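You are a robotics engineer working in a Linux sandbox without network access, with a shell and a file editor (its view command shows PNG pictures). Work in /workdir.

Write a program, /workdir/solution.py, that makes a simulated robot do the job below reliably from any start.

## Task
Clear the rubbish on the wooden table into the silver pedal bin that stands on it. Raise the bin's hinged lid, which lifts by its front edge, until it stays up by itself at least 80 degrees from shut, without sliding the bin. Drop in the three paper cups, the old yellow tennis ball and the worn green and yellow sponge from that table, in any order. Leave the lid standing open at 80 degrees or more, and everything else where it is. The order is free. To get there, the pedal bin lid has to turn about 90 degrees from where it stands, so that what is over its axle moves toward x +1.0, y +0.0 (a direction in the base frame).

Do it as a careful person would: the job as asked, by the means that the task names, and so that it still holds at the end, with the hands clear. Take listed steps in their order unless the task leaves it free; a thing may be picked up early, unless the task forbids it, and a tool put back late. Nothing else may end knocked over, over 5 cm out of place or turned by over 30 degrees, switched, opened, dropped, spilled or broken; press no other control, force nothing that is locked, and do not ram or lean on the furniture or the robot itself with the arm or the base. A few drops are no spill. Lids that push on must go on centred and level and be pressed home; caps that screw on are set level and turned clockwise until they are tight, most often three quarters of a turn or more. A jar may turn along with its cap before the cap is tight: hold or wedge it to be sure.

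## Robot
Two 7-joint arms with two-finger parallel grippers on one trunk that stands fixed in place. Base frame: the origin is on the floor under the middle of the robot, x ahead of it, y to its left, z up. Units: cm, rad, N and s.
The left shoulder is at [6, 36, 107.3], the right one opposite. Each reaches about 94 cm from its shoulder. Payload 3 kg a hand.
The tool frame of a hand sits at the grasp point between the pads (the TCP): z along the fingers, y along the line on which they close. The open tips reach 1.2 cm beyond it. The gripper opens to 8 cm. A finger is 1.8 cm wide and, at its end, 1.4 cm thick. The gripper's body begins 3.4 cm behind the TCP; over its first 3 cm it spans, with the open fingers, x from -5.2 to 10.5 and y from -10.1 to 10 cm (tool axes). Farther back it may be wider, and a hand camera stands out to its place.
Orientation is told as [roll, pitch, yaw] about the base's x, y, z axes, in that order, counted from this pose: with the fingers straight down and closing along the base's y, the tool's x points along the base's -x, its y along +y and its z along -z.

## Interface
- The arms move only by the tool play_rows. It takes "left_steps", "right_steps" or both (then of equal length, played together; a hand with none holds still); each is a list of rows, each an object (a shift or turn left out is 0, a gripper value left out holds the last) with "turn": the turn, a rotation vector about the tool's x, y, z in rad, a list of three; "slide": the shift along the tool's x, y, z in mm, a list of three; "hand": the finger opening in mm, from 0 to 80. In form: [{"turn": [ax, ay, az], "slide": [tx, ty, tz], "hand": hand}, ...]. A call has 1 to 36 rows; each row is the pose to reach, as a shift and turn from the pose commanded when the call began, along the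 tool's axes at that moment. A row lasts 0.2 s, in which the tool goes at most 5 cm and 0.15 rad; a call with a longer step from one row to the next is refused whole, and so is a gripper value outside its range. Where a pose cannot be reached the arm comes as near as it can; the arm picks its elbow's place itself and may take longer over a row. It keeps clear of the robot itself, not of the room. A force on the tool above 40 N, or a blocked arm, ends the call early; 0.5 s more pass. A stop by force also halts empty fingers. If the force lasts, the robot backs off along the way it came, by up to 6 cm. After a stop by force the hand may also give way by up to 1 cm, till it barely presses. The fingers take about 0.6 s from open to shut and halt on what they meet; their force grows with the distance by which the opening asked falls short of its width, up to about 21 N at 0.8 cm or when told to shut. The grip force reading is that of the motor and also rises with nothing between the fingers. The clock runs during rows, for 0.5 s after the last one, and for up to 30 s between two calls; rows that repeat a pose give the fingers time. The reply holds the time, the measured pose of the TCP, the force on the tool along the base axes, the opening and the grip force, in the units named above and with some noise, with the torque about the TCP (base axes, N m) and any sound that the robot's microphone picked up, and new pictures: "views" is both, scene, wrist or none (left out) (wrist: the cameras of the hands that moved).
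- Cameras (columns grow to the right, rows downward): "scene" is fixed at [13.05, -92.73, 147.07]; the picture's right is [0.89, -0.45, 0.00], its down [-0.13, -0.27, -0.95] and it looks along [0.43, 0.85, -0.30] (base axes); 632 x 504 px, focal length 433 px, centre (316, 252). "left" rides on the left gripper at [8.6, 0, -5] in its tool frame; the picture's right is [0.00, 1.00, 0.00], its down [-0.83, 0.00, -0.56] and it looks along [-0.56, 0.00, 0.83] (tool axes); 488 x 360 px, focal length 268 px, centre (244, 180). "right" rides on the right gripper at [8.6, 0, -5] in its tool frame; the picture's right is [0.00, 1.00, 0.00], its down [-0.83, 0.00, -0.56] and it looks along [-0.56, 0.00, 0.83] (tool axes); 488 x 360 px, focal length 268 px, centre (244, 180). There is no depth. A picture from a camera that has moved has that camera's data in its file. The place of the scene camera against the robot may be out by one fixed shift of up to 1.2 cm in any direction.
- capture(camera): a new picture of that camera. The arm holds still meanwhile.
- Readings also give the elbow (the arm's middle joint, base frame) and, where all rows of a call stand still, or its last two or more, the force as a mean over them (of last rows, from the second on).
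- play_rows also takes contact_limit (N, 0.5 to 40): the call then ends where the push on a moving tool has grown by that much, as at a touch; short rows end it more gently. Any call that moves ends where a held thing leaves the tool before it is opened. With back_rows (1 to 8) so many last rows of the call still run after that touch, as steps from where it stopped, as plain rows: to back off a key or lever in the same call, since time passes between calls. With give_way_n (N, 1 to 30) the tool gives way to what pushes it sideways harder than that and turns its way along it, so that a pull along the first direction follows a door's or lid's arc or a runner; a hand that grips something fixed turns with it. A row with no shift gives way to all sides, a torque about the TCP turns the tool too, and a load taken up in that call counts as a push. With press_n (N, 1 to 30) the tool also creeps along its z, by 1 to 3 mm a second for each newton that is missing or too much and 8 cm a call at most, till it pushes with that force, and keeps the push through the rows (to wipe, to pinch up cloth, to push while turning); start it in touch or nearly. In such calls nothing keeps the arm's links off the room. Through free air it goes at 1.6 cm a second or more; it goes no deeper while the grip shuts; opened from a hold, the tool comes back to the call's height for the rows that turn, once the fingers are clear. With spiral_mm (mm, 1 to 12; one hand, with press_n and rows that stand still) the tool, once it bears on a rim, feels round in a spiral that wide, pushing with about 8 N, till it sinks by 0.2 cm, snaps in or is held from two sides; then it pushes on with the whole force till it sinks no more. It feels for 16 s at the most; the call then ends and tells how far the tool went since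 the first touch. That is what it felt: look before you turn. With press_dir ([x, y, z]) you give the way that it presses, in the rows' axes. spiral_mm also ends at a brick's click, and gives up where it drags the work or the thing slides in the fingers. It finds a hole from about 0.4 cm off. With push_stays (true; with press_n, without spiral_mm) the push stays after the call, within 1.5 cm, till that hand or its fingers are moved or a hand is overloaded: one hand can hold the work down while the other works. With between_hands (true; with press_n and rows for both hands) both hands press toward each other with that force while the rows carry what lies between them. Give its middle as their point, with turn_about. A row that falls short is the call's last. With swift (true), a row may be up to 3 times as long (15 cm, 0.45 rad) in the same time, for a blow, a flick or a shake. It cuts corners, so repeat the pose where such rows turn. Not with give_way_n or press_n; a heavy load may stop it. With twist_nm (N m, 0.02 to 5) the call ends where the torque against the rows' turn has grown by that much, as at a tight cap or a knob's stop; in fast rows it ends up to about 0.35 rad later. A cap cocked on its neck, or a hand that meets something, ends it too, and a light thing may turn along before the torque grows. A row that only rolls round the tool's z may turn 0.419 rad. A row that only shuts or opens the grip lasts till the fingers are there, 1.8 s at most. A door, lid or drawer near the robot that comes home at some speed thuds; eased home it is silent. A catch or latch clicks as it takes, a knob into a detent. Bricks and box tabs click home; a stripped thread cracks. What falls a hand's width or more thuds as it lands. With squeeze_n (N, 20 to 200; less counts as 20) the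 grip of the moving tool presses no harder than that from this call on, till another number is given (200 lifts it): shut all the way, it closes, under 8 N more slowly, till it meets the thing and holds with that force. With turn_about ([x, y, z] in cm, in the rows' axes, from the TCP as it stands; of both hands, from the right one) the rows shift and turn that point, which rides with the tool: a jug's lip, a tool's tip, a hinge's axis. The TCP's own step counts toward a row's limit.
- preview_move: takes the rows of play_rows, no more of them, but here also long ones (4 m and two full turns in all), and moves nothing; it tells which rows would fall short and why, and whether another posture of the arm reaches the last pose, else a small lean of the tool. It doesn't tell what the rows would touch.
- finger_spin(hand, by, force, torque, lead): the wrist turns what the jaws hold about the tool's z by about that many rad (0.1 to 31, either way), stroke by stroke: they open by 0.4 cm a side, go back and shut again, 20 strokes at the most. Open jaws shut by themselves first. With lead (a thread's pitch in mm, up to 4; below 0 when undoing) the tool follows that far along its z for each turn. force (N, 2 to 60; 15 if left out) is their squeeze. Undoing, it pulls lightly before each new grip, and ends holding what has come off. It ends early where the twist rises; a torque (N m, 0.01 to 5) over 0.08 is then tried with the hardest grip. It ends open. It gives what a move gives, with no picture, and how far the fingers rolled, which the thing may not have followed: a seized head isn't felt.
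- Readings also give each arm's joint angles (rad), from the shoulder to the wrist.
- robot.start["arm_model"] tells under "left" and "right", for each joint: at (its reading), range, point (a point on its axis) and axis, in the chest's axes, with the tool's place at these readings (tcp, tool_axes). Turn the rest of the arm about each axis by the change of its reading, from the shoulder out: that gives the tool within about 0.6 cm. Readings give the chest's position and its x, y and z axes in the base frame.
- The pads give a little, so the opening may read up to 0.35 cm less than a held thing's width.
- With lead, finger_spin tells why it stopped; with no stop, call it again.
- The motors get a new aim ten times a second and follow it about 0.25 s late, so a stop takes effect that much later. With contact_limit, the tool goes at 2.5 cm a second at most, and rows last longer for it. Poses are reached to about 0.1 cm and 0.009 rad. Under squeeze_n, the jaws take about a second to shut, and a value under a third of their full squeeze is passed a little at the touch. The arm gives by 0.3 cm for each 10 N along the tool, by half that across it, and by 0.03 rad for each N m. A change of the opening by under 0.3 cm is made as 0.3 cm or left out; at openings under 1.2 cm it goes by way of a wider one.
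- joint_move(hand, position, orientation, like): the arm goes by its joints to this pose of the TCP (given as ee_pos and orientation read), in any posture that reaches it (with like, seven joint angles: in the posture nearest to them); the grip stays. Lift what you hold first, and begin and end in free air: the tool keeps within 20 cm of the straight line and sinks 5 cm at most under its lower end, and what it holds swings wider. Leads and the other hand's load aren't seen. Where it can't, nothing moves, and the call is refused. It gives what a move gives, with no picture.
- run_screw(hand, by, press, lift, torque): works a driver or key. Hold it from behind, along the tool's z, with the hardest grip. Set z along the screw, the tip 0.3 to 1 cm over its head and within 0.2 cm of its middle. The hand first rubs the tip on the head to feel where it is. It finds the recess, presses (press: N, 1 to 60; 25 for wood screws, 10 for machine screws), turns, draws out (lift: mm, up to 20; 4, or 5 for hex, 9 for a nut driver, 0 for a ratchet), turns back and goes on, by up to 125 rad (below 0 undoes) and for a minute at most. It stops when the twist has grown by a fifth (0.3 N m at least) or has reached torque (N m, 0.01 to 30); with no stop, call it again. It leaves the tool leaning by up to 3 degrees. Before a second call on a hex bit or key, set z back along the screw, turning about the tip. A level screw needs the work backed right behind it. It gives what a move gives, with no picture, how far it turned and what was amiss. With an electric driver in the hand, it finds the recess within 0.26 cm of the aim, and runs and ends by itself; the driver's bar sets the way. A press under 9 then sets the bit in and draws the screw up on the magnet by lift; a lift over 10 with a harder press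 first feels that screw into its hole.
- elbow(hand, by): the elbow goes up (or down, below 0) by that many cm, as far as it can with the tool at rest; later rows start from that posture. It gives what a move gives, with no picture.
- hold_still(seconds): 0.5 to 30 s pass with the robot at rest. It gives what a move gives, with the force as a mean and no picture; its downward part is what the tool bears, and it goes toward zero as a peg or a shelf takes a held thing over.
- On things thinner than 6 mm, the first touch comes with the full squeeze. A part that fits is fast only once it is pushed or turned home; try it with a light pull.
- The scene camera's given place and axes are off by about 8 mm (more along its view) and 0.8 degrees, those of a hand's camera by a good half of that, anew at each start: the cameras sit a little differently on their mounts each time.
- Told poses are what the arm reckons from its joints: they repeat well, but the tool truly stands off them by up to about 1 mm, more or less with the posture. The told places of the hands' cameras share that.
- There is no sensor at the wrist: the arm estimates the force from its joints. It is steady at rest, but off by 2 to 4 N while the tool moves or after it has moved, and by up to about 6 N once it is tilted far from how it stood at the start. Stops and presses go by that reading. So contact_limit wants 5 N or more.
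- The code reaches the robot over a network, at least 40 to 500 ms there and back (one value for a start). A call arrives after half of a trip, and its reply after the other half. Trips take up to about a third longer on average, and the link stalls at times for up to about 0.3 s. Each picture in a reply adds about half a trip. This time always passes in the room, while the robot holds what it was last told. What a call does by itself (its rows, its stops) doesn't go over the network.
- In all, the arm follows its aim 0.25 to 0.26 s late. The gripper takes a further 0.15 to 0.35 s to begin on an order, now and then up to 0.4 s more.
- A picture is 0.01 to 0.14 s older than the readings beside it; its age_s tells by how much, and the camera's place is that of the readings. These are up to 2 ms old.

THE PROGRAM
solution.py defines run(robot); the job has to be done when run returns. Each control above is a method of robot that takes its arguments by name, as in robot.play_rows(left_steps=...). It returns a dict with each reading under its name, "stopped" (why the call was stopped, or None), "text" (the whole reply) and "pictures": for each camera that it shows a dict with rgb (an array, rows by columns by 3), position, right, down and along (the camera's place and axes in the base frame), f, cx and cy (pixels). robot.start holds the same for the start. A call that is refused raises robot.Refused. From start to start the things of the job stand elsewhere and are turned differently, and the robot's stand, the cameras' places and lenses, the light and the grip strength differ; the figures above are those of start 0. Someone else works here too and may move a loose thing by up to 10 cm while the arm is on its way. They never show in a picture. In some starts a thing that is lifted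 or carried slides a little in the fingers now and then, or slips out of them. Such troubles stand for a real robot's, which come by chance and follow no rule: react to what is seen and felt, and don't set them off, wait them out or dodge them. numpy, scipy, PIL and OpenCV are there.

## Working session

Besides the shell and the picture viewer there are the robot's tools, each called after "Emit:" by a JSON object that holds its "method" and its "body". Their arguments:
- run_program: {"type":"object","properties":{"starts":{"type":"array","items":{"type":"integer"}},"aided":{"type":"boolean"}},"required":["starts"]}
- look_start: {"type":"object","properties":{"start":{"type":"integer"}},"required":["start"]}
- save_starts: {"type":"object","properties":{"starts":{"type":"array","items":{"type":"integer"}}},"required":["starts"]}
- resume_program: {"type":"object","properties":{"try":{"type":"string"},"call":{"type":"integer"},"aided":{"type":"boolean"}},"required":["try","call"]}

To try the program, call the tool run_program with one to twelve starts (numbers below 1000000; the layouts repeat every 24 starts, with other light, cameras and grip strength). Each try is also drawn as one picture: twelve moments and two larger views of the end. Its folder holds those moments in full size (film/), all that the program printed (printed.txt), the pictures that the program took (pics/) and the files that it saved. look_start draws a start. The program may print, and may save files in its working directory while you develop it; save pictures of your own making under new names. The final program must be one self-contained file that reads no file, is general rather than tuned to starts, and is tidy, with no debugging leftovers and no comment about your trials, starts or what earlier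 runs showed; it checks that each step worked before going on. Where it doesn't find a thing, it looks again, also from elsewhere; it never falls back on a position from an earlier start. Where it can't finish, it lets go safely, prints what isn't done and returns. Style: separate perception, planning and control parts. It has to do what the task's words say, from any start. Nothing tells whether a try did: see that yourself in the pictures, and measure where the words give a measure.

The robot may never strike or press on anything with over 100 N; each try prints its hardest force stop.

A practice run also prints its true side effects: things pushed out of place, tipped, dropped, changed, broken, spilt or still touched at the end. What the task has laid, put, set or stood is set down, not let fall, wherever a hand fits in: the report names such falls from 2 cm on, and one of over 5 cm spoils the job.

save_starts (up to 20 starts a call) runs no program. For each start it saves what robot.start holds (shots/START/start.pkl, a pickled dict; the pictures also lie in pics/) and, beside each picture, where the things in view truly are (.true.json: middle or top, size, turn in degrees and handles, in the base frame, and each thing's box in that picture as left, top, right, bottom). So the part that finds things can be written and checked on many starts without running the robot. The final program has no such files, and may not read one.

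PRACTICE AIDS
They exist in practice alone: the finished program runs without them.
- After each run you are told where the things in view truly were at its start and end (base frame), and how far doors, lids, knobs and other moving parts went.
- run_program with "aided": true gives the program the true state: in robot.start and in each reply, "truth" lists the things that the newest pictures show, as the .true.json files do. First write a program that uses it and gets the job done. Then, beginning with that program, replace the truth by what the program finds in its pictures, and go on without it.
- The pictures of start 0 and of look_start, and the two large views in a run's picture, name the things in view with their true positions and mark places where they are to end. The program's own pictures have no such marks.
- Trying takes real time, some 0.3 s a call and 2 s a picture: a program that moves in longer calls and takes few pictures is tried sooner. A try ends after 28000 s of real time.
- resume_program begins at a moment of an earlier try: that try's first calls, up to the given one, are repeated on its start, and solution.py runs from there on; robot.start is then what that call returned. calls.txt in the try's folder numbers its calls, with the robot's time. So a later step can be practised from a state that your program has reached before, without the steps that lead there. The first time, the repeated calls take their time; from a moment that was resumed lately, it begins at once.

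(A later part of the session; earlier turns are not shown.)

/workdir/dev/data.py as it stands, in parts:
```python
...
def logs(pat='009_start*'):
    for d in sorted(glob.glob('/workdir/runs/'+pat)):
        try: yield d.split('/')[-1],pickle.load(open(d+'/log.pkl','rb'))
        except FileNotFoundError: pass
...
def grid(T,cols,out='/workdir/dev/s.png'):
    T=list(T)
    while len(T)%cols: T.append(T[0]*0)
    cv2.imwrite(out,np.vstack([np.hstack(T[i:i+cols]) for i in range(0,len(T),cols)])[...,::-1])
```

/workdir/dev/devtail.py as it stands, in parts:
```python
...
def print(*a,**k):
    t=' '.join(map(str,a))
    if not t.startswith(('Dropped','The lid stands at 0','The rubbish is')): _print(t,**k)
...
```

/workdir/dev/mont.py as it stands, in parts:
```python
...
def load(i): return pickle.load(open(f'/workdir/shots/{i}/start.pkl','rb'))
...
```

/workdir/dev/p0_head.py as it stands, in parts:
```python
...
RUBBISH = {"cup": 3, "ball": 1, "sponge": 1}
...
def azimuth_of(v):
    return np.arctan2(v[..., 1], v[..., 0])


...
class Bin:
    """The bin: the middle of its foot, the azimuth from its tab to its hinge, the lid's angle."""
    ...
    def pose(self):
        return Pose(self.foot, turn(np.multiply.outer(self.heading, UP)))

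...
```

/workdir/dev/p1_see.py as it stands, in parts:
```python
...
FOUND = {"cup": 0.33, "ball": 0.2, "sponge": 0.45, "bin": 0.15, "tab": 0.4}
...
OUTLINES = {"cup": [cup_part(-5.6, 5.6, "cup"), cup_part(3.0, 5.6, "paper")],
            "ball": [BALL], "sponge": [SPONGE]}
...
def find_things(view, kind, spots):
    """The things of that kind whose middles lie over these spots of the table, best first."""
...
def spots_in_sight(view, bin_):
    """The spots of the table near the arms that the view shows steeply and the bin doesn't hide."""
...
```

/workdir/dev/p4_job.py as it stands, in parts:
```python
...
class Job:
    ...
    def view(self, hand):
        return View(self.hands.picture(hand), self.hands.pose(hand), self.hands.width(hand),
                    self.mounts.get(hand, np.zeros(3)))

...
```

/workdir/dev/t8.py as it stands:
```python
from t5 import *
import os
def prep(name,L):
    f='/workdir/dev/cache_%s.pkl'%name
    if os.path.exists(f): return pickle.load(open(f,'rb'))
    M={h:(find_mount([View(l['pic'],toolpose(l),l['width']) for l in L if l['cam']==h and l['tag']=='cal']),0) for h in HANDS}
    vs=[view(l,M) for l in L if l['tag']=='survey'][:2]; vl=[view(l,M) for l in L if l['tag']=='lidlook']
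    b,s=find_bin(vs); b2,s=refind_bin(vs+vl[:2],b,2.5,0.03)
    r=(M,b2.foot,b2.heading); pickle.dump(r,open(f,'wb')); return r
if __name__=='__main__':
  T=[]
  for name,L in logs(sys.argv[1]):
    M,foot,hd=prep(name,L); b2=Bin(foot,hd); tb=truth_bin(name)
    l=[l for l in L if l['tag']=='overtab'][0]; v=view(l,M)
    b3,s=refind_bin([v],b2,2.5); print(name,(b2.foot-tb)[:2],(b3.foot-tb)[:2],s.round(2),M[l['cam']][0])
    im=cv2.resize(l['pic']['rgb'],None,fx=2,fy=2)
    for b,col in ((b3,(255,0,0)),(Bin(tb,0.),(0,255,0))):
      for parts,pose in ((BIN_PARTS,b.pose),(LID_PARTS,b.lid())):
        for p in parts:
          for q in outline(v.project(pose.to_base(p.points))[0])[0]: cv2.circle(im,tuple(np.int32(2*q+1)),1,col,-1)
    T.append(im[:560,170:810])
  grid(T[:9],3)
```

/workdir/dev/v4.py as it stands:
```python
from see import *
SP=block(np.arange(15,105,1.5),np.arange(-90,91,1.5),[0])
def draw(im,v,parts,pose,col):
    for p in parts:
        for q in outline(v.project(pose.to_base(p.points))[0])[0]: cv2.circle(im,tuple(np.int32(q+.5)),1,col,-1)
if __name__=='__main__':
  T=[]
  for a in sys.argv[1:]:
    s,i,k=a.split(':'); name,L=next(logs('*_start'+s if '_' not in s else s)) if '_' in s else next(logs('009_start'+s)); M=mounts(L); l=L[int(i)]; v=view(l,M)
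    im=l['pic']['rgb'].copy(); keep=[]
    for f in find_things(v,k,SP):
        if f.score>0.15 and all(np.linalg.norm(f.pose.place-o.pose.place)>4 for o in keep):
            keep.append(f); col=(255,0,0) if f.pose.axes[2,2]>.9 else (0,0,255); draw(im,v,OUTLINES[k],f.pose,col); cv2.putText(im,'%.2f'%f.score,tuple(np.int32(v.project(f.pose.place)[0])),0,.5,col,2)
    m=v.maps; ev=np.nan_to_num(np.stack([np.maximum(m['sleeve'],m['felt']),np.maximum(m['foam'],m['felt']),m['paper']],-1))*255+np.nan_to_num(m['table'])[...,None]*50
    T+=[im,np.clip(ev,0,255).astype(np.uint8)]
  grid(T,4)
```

```bash
cd /workdir/dev; cat data.py see.py t5.py t10.py | head -120; python3 - <<'P'
import pickle,numpy as np
L=pickle.load(open('/workdir/runs/016_start26/log.pkl','rb'))
for l in L:
    if l['n']>98 and l['n']<135 or l['n']>195:
        print(l['n'],l['cam'],l['tag'],np.round(l['pos']),[ (t.get('name'),t.get('middle'),t.get('turn')) for t in (l['truth'] or []) if 'cup' in str(t.get('name'))] if l['tag']=='look' else '')
print(L[30]['truth'])
P
```

```text
import pickle,glob
exec(open('/workdir/dev/p0_head.py').read())
def logs(pat='009_start*'):
    for d in sorted(glob.glob('/workdir/runs/'+pat)):
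        try: yield d.split('/')[-1],pickle.load(open(d+'/log.pkl','rb'))
        except FileNotFoundError: pass
def toolpose(l): return Pose(np.array(l['pos']),Rotation.from_euler('xyz',l['ori']).as_matrix()@FINGERS_DOWN)
def grid(T,cols,out='/workdir/dev/s.png'):
    T=list(T)
    while len(T)%cols: T.append(T[0]*0)
    cv2.imwrite(out,np.vstack([np.hstack(T[i:i+cols]) for i in range(0,len(T),cols)])[...,::-1])
from data import *
from mont import load
import time,sys
exec(open('/workdir/dev/p1_see.py').read())
np.set_printoptions(precision=2,suppress=True,linewidth=170)
def mounts(L):
    return {h:(find_mount([View(l['pic'],toolpose(l),l['width'])]),0) for h in HANDS for l in [[l for l in L if l['cam']==h and l['tag']=='survey'][0]]}
def view(l,M): return View(l['pic'],toolpose(l),l['width'],M[l['cam']][0]).without_fingers()
def truebin(L): return np.array([x for x in L[0]['truth']+L[1]['truth'] if x['name']=='pedal bin'][0]['centre'])*[1,1,0]+76*UP
from see import *
from v4 import draw
import re
def truth_bin(name):
    import json
    lay=int(name.split('start')[1])%24
    for f in glob.glob('/workdir/shots/%d/pics/*.true.json'%lay):
        for t in json.load(open(f)) if isinstance(json.load(open(f)),list) else json.load(open(f)).get('things',[]):
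            if t['name']=='pedal bin': return np.array([*t['centre'][:2],76.])
if __name__=='__main__':
  T=[]
  for name,L in logs(sys.argv[1]):
    M={h:(find_mount([View(l['pic'],toolpose(l),l['width']) for l in L if l['cam']==h and l['tag']=='cal']),0) for h in HANDS}
    tb=truth_bin(name)
    vs=[view(l,M) for l in L if l['tag']=='survey'][:2]
    b,s=find_bin(vs); print(name,'err',b.foot-tb,np.degrees(b.heading).round(1),s.round(2))
    LL=[l for l in L if l['tag']=='lidlook']
    for i in range(0,len(LL),2):
        v2=[view(l,M) for l in LL[i:i+2]]
        A=np.arange(0,100,0.5); g=np.array([[*b.foot[:2],b.heading,a] for a in np.radians(A)])
        f=bin_fit(v2,g,[],LID_PARTS); f1=bin_fit(v2,g,[],LID_PARTS[:1]); f2=bin_fit(v2,g,[],LID_PARTS[1:])
        far=np.abs(A-A[f.argmax()])>8
        mouth=b.pose.to_base(ring(BIN_RADIUS - 2, BIN_HEIGHT))
        print('   best %.1f %.2f second %.1f %.2f | at0 %.2f | tab %.1f %.2f edge %.1f %.2f'%(A[f.argmax()],f.max(),A[far][f[far].argmax()],f[far].max(),f[0],A[f1.argmax()],f1.max(),A[f2.argmax()],f2.max()),'mouth',[np.nanmedian(v.maps['dark'][v.covered_by(mouth)]).round(1) for v in v2])
        if i==0:
            for l,v in zip(LL[:2],v2):
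                im=l['pic']['rgb'].copy(); draw(im,v,LID_PARTS,b.lid(np.radians(A[f.argmax()])),(255,0,0)); draw(im,v,BIN_PARTS,b.pose,(0,255,0)); T.append(im)
    for l in [l for l in L if l['tag']=='overtab'][:1]:
        v=view(l,M); b2,s2=refind_bin([v],b,2.5); print('   over err',b2.foot-tb,s2.round(2))
        im=l['pic']['rgb'].copy(); draw(im,v,LID_PARTS[:1],b2.lid(),(255,0,0)); draw(im,v,BIN_PARTS,b2.pose,(0,255,0)); T.append(im)
  grid(T[:12],3)
from t8 import *
import json,re
def truth_things(name):
    lay=int(name.split('start')[1])%24; out=[]
    for f in glob.glob('/workdir/shots/%d/pics/*.true.json'%lay):
        j=json.load(open(f))
        for t in j if isinstance(j,list) else j.get('things',[]):
            k={'paper cup':'cup','tennis ball':'ball','sponge':'sponge'}.get(t['name'])
            if k: out.append((k,np.array(t['centre'][:2])))
    for m in re.finditer(r'(cup|ball|sponge) \[ *(-?[\d.]+) +(-?[\d.]+) *\]',''.join(open(f).read() for f in glob.glob('/workdir/runs/%s/*.txt'%name))):
        out.append((m[1],np.array([float(m[2]),float(m[3])])))
    return out
if __name__=='__main__':
  TH=dict(FOUND)
  for k in RUBBISH: FOUND[k]=0.1
  tags=sys.argv[2].split(',')
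  for name,L in logs(sys.argv[1]):
    M,foot,hd=prep(name,L); b=Bin(foot,hd); tt=truth_things(name); res={k:([],[]) for k in RUBBISH}
    S=[l for l in L if l['tag'] in tags]
    if 'survey' in tags: S=S[2:4]+S[6:8]+S[-2:]
    for l in S:
        v=view(l,M); sp=spots_in_sight(v,b)
        for k in RUBBISH:
            for f in find_things(v,k,sp):
                if not v.shows(f.pose.to_base(OUTLINES[k][0].points)): continue
                ok=any(kk==k and np.linalg.norm(p-f.pose.place[:2])<3 for kk,p in tt)
                res[k][ok].append((round(f.score,2),l['n'],f.pose.place[:2].round().astype(int).tolist(),round(f.pose.axes[2,2])))
    print(name,*['%s T%s F%s'%(k,[tuple(map(lambda x:float(x) if isinstance(x,np.floating) else x,r)) for r in sorted(res[k][1])[:1]],[tuple(map(lambda x:float(x) if isinstance(x,np.floating) else x,r)) for r in sorted(res[k][0])[-1:]]) for k in RUBBISH],flush=True)
105 left survey [ 31.  36. 142.] 
106 right survey [ 31. -36. 142.] 
111 right look [46. 10. 92.] [('paper cup', None, None), ('paper cup', None, None), ('paper cup', None, None)]
113 right look [46. 11. 86.] [('paper cup', None, None), ('paper cup', None, None), ('paper cup', None, None)]
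117 left survey [ 31.  36. 142.] 
118 right survey [ 31. -36. 142.] 
123 right look [ 53. -36.  98.] [('paper cup', None, None), ('paper cup', None, None), ('paper cup', None, None)]
125 right look [ 54. -37.  92.] [('paper cup', None, None), ('paper cup', None, None), ('paper cup', None, None)]
202 left survey [ 31.  36. 142.] 
203 right survey [ 31. -36. 142.] 
207 left look [45.  8. 92.] [('paper cup', None, None), ('paper cup', None, None), ('paper cup', None, None)]
210 left survey [ 31.  36. 142.] 
211 right survey [ 31. -36. 142.] 
216 right look [46. 10. 92.] [('paper cup', None, None), ('paper cup', None, None), ('paper cup', None, None)]
218 right look [46. 11. 86.] [('paper cup', None, None), ('paper cup', None, None), ('paper cup', None, None)]
222 left survey [ 31.  36. 142.] 
223 right survey [ 31. -36. 142.] 
227 left look [45.  7. 92.] [('paper cup', None, None), ('paper cup', None, None), ('paper cup', None, None)]
230 left survey [ 31.  36. 142.] 
231 right survey [ 31. -36. 142.] 
235 right look [46. 10. 92.] [('paper cup', None, None), ('paper cup', None, None), ('paper cup', None, None)]
237 right look [46. 11. 86.] [('paper cup', None, None), ('paper cup', None, None), ('paper cup', None, None)]
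240 left survey [ 31.  36. 142.] 
241 right survey [ 31. -36. 142.] 
242 left survey [ 31.  36. 142.] 
243 right survey [ 31. -36. 142.] 
245 left wide [ 39.  28. 138.] 
247 left wide [ 36.  41. 142.] 
249 left wide [ 51.  51. 137.] 
253 right wide [ 39. -28. 138.] 
255 right wide [ 36. -41. 142.] 
257 right wide [ 51. -51. 137.] 
260 left lidlook [ 31.  36. 142.] 
263 right lidlook [ 31. -36. 142.] 
[{'name': 'pedal bin lid', 'centre': [73.8, -15.0, 123.5], 'handles': [[72.5, -15.0, 137.1]], 'moves': 'turns', 'axis': [0.0, 1.0, 0.0], 'pivot': [72.5, -15.0, 110.9], 'now': 89.5, 'shut_open': [0.0, 94.0]}, {'name': 'paper cup', 'centre': [51.0, -34.0, 81.6], 'size': [9.0, 8.8, 11.2], 'yaw': -11.0, 'tilt': 0, 'foot_top_z': [76.0, 87.2]}, {'name': 'pedal bin', 'centre': [60.0, -15.0, 93.2], 'size': [25.0, 25.0, 34.5], 'yaw': -90.0, 'tilt': 0, 'foot_top_z': [76.0, 110.5]}, {'name': 'paper cup', 'centre': [46.6, 15.2, 79.7], 'size': [9.0, 8.8, 11.2], 'yaw': -158.0, 'tilt': 82, 'foot_top_z': [73.8, 85.7]}, {'name': 'paper cup', 'centre': [84.0, -34.6, 81.6], 'size': [9.0, 8.8, 11.2], 'yaw': -9.0, 'tilt': 0, 'foot_top_z': [76.0, 87.2]}, {'name': 'tennis ball', 'centre': [72.4, 7.6, 79.3], 'size': [6.6, 6.6, 6.6], 'yaw': -105.0, 'tilt': 0, 'foot_top_z': [76.0, 82.6]}, {'name': 'sponge', 'centre': [60.5, -13.5, 80.0], 'corners': [[60.2, -18.9, 81.3], [65.5, -11.7, 78.7], [60.7, -8.2, 81.3], [55.4, -15.4, 81.3]], 'top_z': 81.6}]
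```

```bash
cd /workdir/dev; cat > v7.py <<'P'
from t8 import *
# v7.py run:n,n  -> close looks with fits of all finds near the picture's middle
T=[]
for k in RUBBISH: FOUND[k]=0.15
for a in sys.argv[1:]:
    s,ns=a.split(':'); name,L=next(logs(s)); M,foot,hd=prep(name,L); b=Bin(foot,hd)
    for n in ns.split(','):
        l=[l for l in L if l['n']==int(n)][0]; v=view(l,M); im=l['pic']['rgb'].copy()
        sp=spots_in_sight(v,b)
        for k in RUBBISH:
          for f in find_things(v,k,sp):
            z=f.pose.axes[:,2]
            print(name,n,k,f.pose.place,'z',z,'az',np.degrees(azimuth_of(z)).round(),round(f.score,2))
            draw(im,v,OUTLINES[k],f.pose,(255,0,0))
        print('   truth',[(t['name'],t['centre'],t.get('yaw'),t.get('tilt')) for t in l['truth'] or [] if t['name'] in('paper cup','sponge') and t['centre'][0]<60])
        T.append(im)
grid(T,3)
P
python3 v7.py 016_start26:105,106,111,113,207,218
```

```text
016_start26 105 cup [47.12 15.01 79.72] z [0.24 0.96 0.13] az 76.0 0.8
016_start26 105 cup [ 46.35 -18.21  81.6 ] z [ 0. -0. -1.] az -90.0 0.2
016_start26 105 cup [78.83 93.88 79.72] z [-0.71 -0.69  0.13] az -136.0 0.19
016_start26 105 ball [73.32  6.63 79.3 ] z [0. 0. 1.] az 0.0 0.68
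   truth [('paper cup', [51.0, -34.0, 81.6], -11.0, 0), ('paper cup', [46.6, 15.2, 79.7], -158.0, 82)]
016_start26 106 cup [ 84.17 -34.76  81.6 ] z [0. 0. 1.] az 0.0 0.77
016_start26 106 cup [46.46 15.09 79.72] z [0.2  0.97 0.13] az 78.0 0.65
016_start26 106 cup [ 51.03 -34.4   81.6 ] z [0. 0. 1.] az 0.0 0.56
016_start26 106 cup [ 87.97 -79.46  79.72] z [-0.98  0.14  0.13] az 172.0 0.25
016_start26 106 cup [ 81.58 -54.58  81.6 ] z [0. 0. 1.] az 0.0 0.2
016_start26 106 cup [ 87.96 -72.62  79.72] z [-0.24  0.96  0.13] az 104.0 0.18
016_start26 106 cup [ 41.66 -17.63  81.6 ] z [0. 0. 1.] az 0.0 0.18
   truth [('paper cup', [51.0, -34.0, 81.6], -11.0, 0), ('paper cup', [46.6, 15.2, 79.7], -158.0, 82)]
016_start26 111 cup [46.57 14.97 79.72] z [0.22 0.97 0.13] az 77.0 0.58
   truth [('paper cup', [51.0, -34.0, 81.6], -11.0, 0), ('paper cup', [46.6, 15.2, 79.7], -158.0, 82)]
016_start26 113 cup [46.28 14.07 81.6 ] z [ 0. -0. -1.] az -90.0 0.39
   truth [('paper cup', [51.0, -34.0, 81.6], -11.0, 0), ('paper cup', [46.6, 15.2, 79.7], -158.0, 82)]
016_start26 207 cup [46.75 14.8  79.72] z [ 0.03 -0.99  0.13] az -88.0 0.33
   truth [('paper cup', [46.6, 15.2, 79.7], -158.0, 82), ('paper cup', [56.3, -18.3, 87.1], -27.0, 30)]
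016_start26 218 cup [46.24 14.17 81.6 ] z [ 0. -0. -1.] az -90.0 0.42
   truth [('paper cup', [46.6, 15.2, 79.7], -158.0, 82), ('paper cup', [56.3, -18.3, 87.1], -27.0, 30)]
```

View /workdir/dev/s.png

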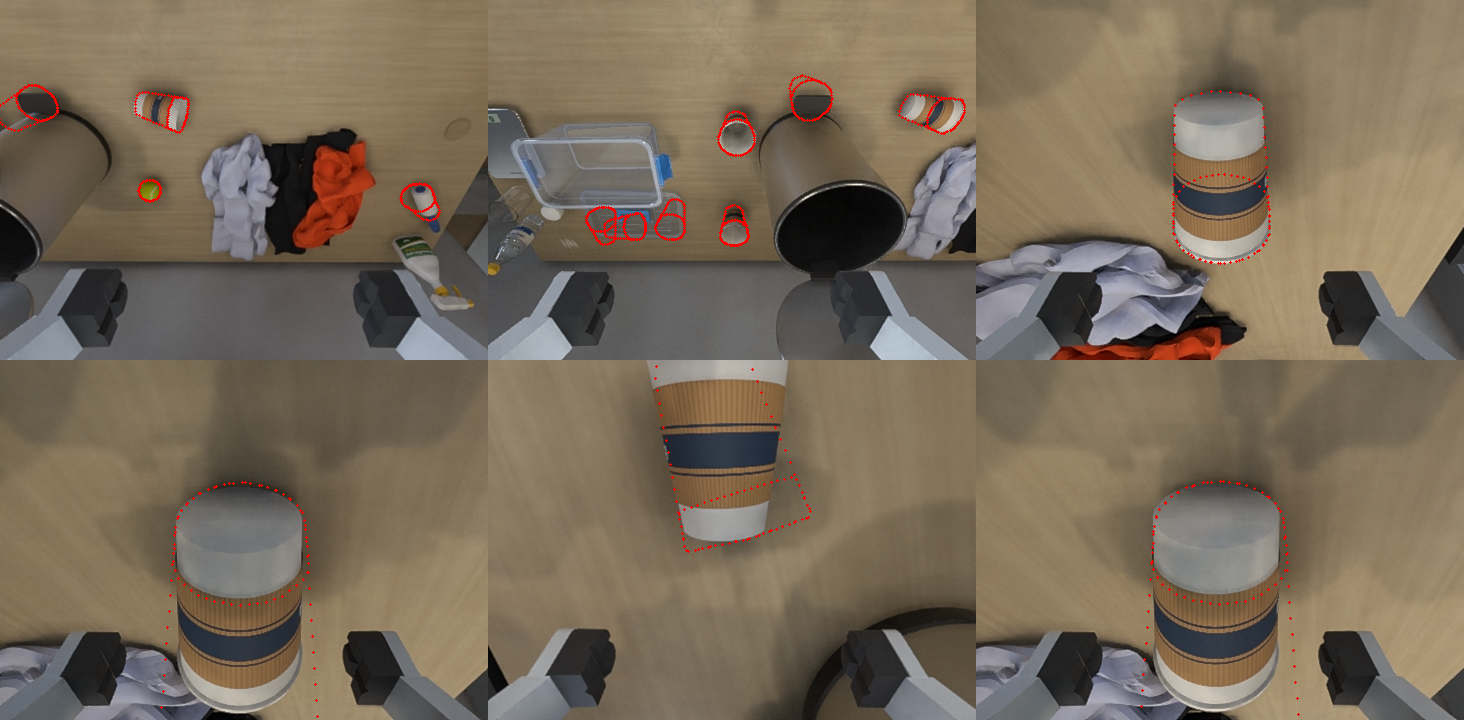

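```bash
cd /workdir/dev; python3 - <<'P'
import pickle,numpy as np
L=pickle.load(open('/workdir/runs/016_start31/log.pkl','rb'))
print([(l['n'],l['cam'][0],l['tag']) for l in L if l['n']>83])
P
python3 v7.py 016_start31:$(python3 -c "
import pickle
L=pickle.load(open('/workdir/runs/016_start31/log.pkl','rb'))
s=[l['n'] for l in L if l['n']>83 and l['tag']=='survey'][:2]+[l['n'] for l in L if l['n']>170 and l['tag']=='look'][:4]
print(','.join(map(str,s)))")
```

```text
[(89, 'l', 'survey'), (90, 'r', 'survey'), (94, 'r', 'look'), (97, 'l', 'survey'), (98, 'r', 'survey'), (103, 'r', 'look'), (105, 'r', 'look'), (113, 'l', 'survey'), (114, 'r', 'survey'), (118, 'r', 'look'), (120, 'r', 'look'), (133, 'l', 'survey'), (134, 'r', 'survey'), (138, 'l', 'look'), (140, 'l', 'look'), (153, 'l', 'survey'), (154, 'r', 'survey'), (158, 'r', 'look'), (160, 'r', 'look'), (173, 'l', 'survey'), (174, 'r', 'survey'), (179, 'l', 'look'), (183, 'l', 'survey'), (184, 'r', 'survey'), (189, 'r', 'look'), (193, 'l', 'survey'), (194, 'r', 'survey'), (198, 'l', 'look'), (201, 'l', 'survey'), (202, 'r', 'survey'), (207, 'r', 'look'), (211, 'l', 'survey'), (212, 'r', 'survey'), (213, 'l', 'survey'), (214, 'r', 'survey'), (216, 'l', 'wide'), (218, 'l', 'wide'), (220, 'l', 'wide'), (223, 'r', 'wide'), (225, 'r', 'wide'), (227, 'r', 'wide'), (233, 'r', 'look'), (237, 'l', 'survey'), (238, 'r', 'survey'), (239, 'l', 'survey'), (240, 'r', 'survey'), (242, 'l', 'wide'), (244, 'l', 'wide'), (246, 'l', 'wide'), (250, 'r', 'wide'), (252, 'r', 'wide'), (254, 'r', 'wide'), (260, 'r', 'look'), (264, 'l', 'survey'), (265, 'r', 'survey'), (266, 'l', 'survey'), (267, 'r', 'survey'), (269, 'l', 'wide'), (271, 'l', 'wide'), (273, 'l', 'wide'), (276, 'r', 'wide'), (278, 'r', 'wide'), (280, 'r', 'wide'), (286, 'l',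 'look'), (290, 'l', 'survey'), (291, 'r', 'survey'), (292, 'l', 'survey'), (293, 'r', 'survey'), (295, 'l', 'wide'), (297, 'l', 'wide'), (299, 'l', 'wide'), (302, 'r', 'wide'), (304, 'r', 'wide'), (306, 'r', 'wide'), (313, 'r', 'look'), (317, 'l', 'survey'), (318, 'r', 'survey'), (319, 'l', 'survey'), (320, 'r', 'survey'), (322, 'l', 'wide'), (324, 'l', 'wide'), (326, 'l', 'wide'), (330, 'r', 'wide'), (332, 'r', 'wide'), (334, 'r', 'wide'), (340, 'l', 'look'), (344, 'l', 'survey'), (345, 'r', 'survey'), (346, 'l', 'survey'), (347, 'r', 'survey'), (349, 'l', 'wide'), (351, 'l', 'wide'), (353, 'l', 'wide'), (356, 'r', 'wide'), (358, 'r', 'wide'), (360, 'r', 'wide'), (364, 'l', 'lidlook'), (367, 'r', 'lidlook')]
016_start31 89 cup [36.99  5.9  79.72] z [ 0.04 -0.99  0.13] az -88.0 0.46
016_start31 89 cup [ 54.5  -28.19  79.72] z [0.89 0.44 0.13] az 26.0 0.29
016_start31 89 cup [46.18 -7.31 81.6 ] z [ 0. -0. -1.] az -90.0 0.17
016_start31 89 ball [74.67 13.06 79.3 ] z [0. 0. 1.] az 0.0 0.59
   truth [('paper cup', [54.8, -27.4, 81.6], -2.0, 0), ('paper cup', [37.0, 7.6, 82.2], -7.0, 39), ('sponge', [38.0, 2.4, 77.6], None, None)]
016_start31 90 cup [ 77.1  -28.39  81.6 ] z [0. 0. 1.] az 0.0 0.72
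016_start31 90 cup [ 55.37 -27.14  81.6 ] z [0. 0. 1.] az 0.0 0.54
016_start31 90 cup [36.62  4.26 81.6 ] z [0. 0. 1.] az 0.0 0.32
016_start31 90 cup [ 82.36 -45.57  81.6 ] z [0. 0. 1.] az 0.0 0.2
016_start31 90 cup [ 81.59 -66.5   81.6 ] z [0. 0. 1.] az 0.0 0.18
016_start31 90 cup [42.77 -8.65 81.6 ] z [0. 0. 1.] az 0.0 0.18
016_start31 90 cup [ 89.11 -62.25  79.72] z [-0.29  0.95  0.13] az 107.0 0.18
016_start31 90 sponge [37.32  0.38 79.15] z [ 0.11 -0.99  0.  ] az -84.0 0.52
   truth [('paper cup', [54.8, -27.4, 81.6], -2.0, 0), ('paper cup', [37.0, 7.6, 82.2], -7.0, 39), ('sponge', [38.0, 2.4, 77.6], None, None)]
016_start31 179 cup [36.72  7.49 81.6 ] z [ 0. -0. -1.] az -90.0 0.19
016_start31 179 cup [18.35  9.73 79.72] z [-0.11 -0.99  0.13] az -97.0 0.18
   truth [('paper cup', [37.0, 7.6, 82.2], -7.0, 39), ('sponge', [38.0, 2.4, 77.6], None, None)]
016_start31 189 cup [37.01  4.59 81.6 ] z [0. 0. 1.] az 0.0 0.46
   truth [('paper cup', [37.0, 7.6, 82.2], -7.0, 39), ('sponge', [38.0, 2.4, 77.6], None, None)]
016_start31 198 cup [36.7   7.59 81.6 ] z [ 0. -0. -1.] az -90.0 0.19
016_start31 198 cup [18.27 10.79 79.72] z [-0.07 -0.99  0.13] az -94.0 0.18
   truth [('paper cup', [37.0, 7.6, 82.2], -7.0, 39), ('sponge', [38.0, 2.4, 77.6], None, None)]
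016_start31 207 cup [37.34  5.22 81.6 ] z [0. 0. 1.] az 0.0 0.4
   truth [('paper cup', [37.0, 7.6, 82.2], -7.0, 39), ('sponge', [38.0, 2.4, 77.6], None, None)]
```

View /workdir/dev/s.png

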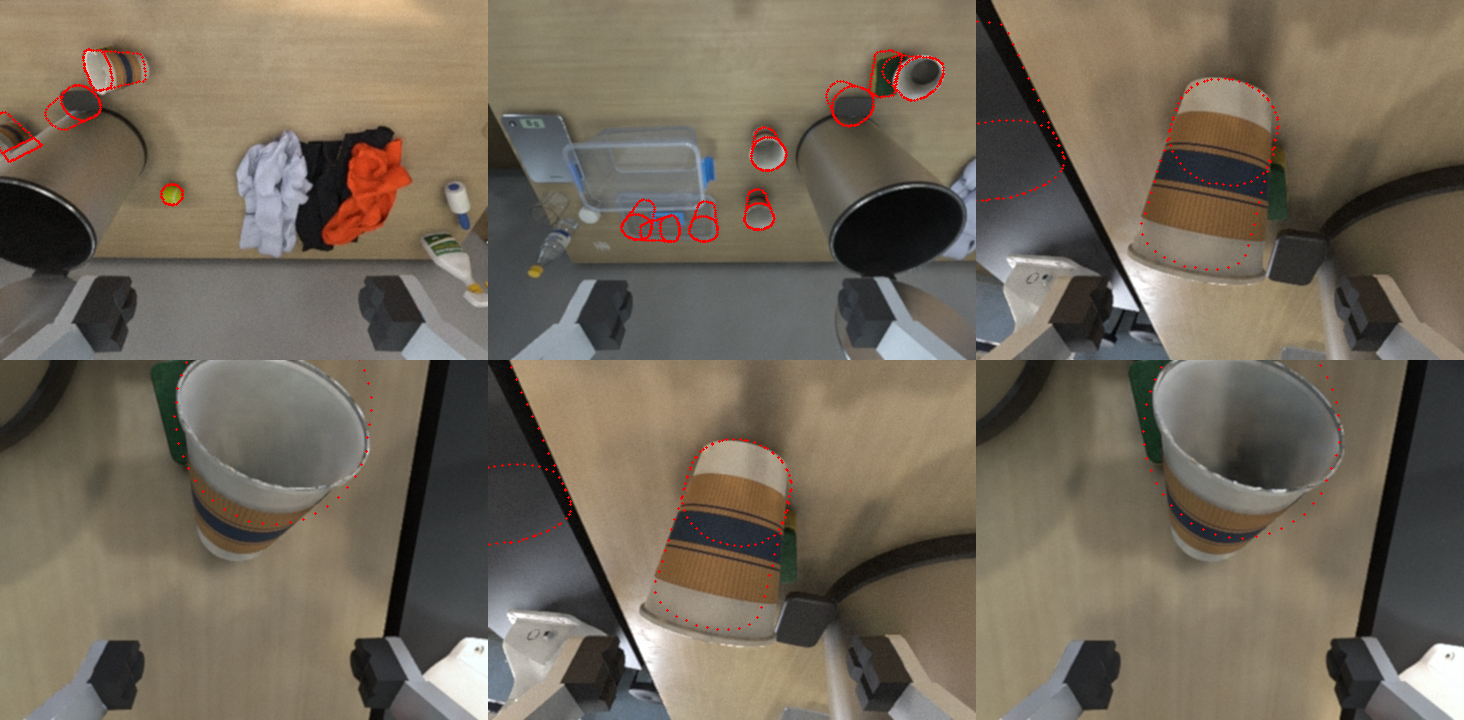

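```bash
cd /workdir/runs/016_start27; sed -n '128,136p;209,218p' calls.txt | cut -c1-330; cd /workdir/dev; python3 v7.py 016_start27:127,129,208,210; grep -n "18[0-6]" /workdir/runs/016_start28/calls.txt | cut -c1-250 | tail -8
```

```text
128 351.3 s play_rows
129 351.6 s capture
130 355.8 s play_rows
131 357.5 s play_rows
132 358.9 s play_rows
133 360.7 s play_rows
134 362.9 s play_rows
135 366.0 s play_rows
136 368.4 s play_rows
209 569.9 s play_rows
210 570.2 s capture
211 574.6 s play_rows
212 576.0 s play_rows
213 577.2 s play_rows
214 578.4 s play_rows
215 580.7 s play_rows
216 583.7 s play_rows
217 586.5 s play_rows
218 588.7 s play_rows
016_start27 127 cup [42.18 10.62 79.72] z [-0.71  0.69  0.13] az 136.0 0.83
016_start27 127 cup [50.75 -9.63 79.72] z [0.22 0.97 0.13] az 77.0 0.22
016_start27 127 sponge [33.14  1.59 77.6 ] z [0. 0. 1.] az 0.0 0.97
   truth [('paper cup', [42.4, 10.5, 79.7], 48.0, 82), ('sponge', [33.2, 1.6, 77.6], None, None)]
016_start27 129 cup [42.26 10.62 79.72] z [-0.71  0.7   0.13] az 135.0 0.82
016_start27 129 sponge [33.19  1.62 77.6 ] z [0. 0. 1.] az 0.0 0.73
   truth [('paper cup', [42.4, 10.5, 79.7], 48.0, 82), ('sponge', [33.2, 1.6, 77.6], None, None)]
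016_start27 208 cup [42.47 11.05 79.72] z [-0.7   0.7   0.13] az 135.0 0.75
016_start27 208 cup [51.01 -8.58 79.72] z [0.19 0.97 0.13] az 79.0 0.22
   truth [('paper cup', [42.7, 10.7, 79.7], 48.0, 83), ('sponge', [58.6, -3.1, 83.2], None, None)]
016_start27 210 cup [42.5  11.07 79.72] z [-0.71  0.69  0.13] az 136.0 0.71
   truth [('paper cup', [42.7, 10.7, 79.7], 48.0, 83), ('sponge', [58.6, -3.1, 83.2], None, None)]
81:81 185.5 s play_rows
180:180 407.2 s play_rows
181:181 407.3 s capture
182:182 410.7 s play_rows
183:183 412.2 s play_rows
184:184 413.2 s play_rows
185:185 415.2 s play_rows
186:186 418.4 s play_rows
```

View /workdir/dev/s.png

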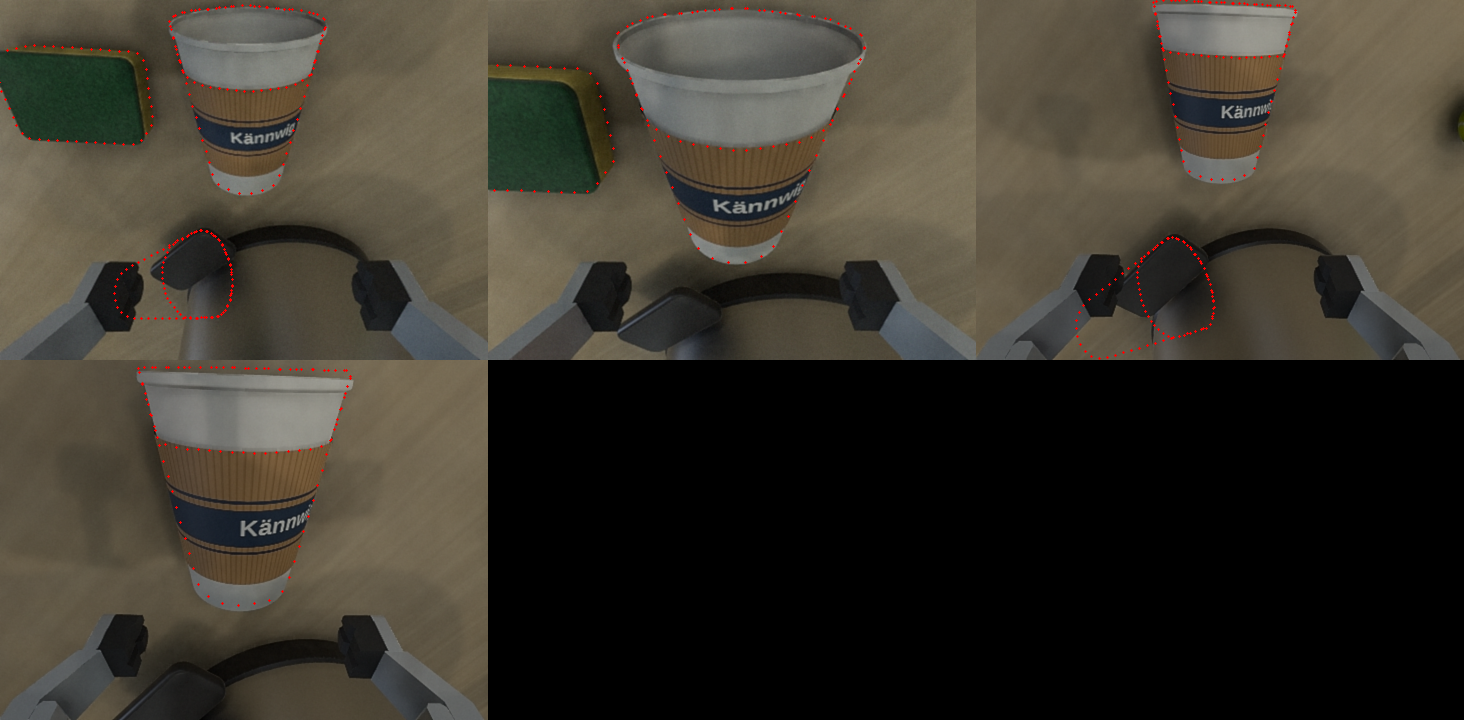

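```bash
cd /workdir/runs; grep -H "left the tool" */printed.txt | cut -c1-260 | sed 's/; the commanded pose is now the//'; ls | wc -l
```

```text
011_start1/printed.txt:   cup [73.4 37.1] up1.0 s0.69/0.43 d0.8 left c4.8 n 91    [95 play_rows t=233.5] stopped in row 1 (left hand): the held thing left the tool measured one ['stopped in row 1 (left hand): the held thing left 
015_start16/printed.txt:   cup [ 61.7 -35.7] up1.0 s0.56/0.56 d0.4 right c3.0 n 85    [87 play_rows t=201.3] stopped in row 7 (right hand): the held thing left the tool measured one []
016_start27/printed.txt:   [132 play_rows] stopped in row 2 (left hand): the held thing left the tool   ['cup [42.3 10.6] up0.1 s0.80/0.82 d0.1 left c2.2 n130 tilt0 o8.0']
016_start28/printed.txt:   [102 play_rows] stopped in row 5 (left hand): the held thing left the tool   ['cup [53.5 33. ] up1.0 s0.50/0.81 d0.6 left c0.5 n99 tilt5 o4.5']
016_start28/printed.txt:   [183 play_rows] stopped in row 2 (left hand): the held thing left the tool   ['ball [85.3 35.6] up1.0 s0.58/0.86 d1.2 left c1.9 n182 tilt10 o8.0']
016_start31/printed.txt:   [108 play_rows] stopped in row 7 (right hand): the held thing left the tool  ['cup [ 54.7 -27.7] up1.0 s0.56/0.64 d0.9 right c0.5 n106 tilt5 o4.5']
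40
```

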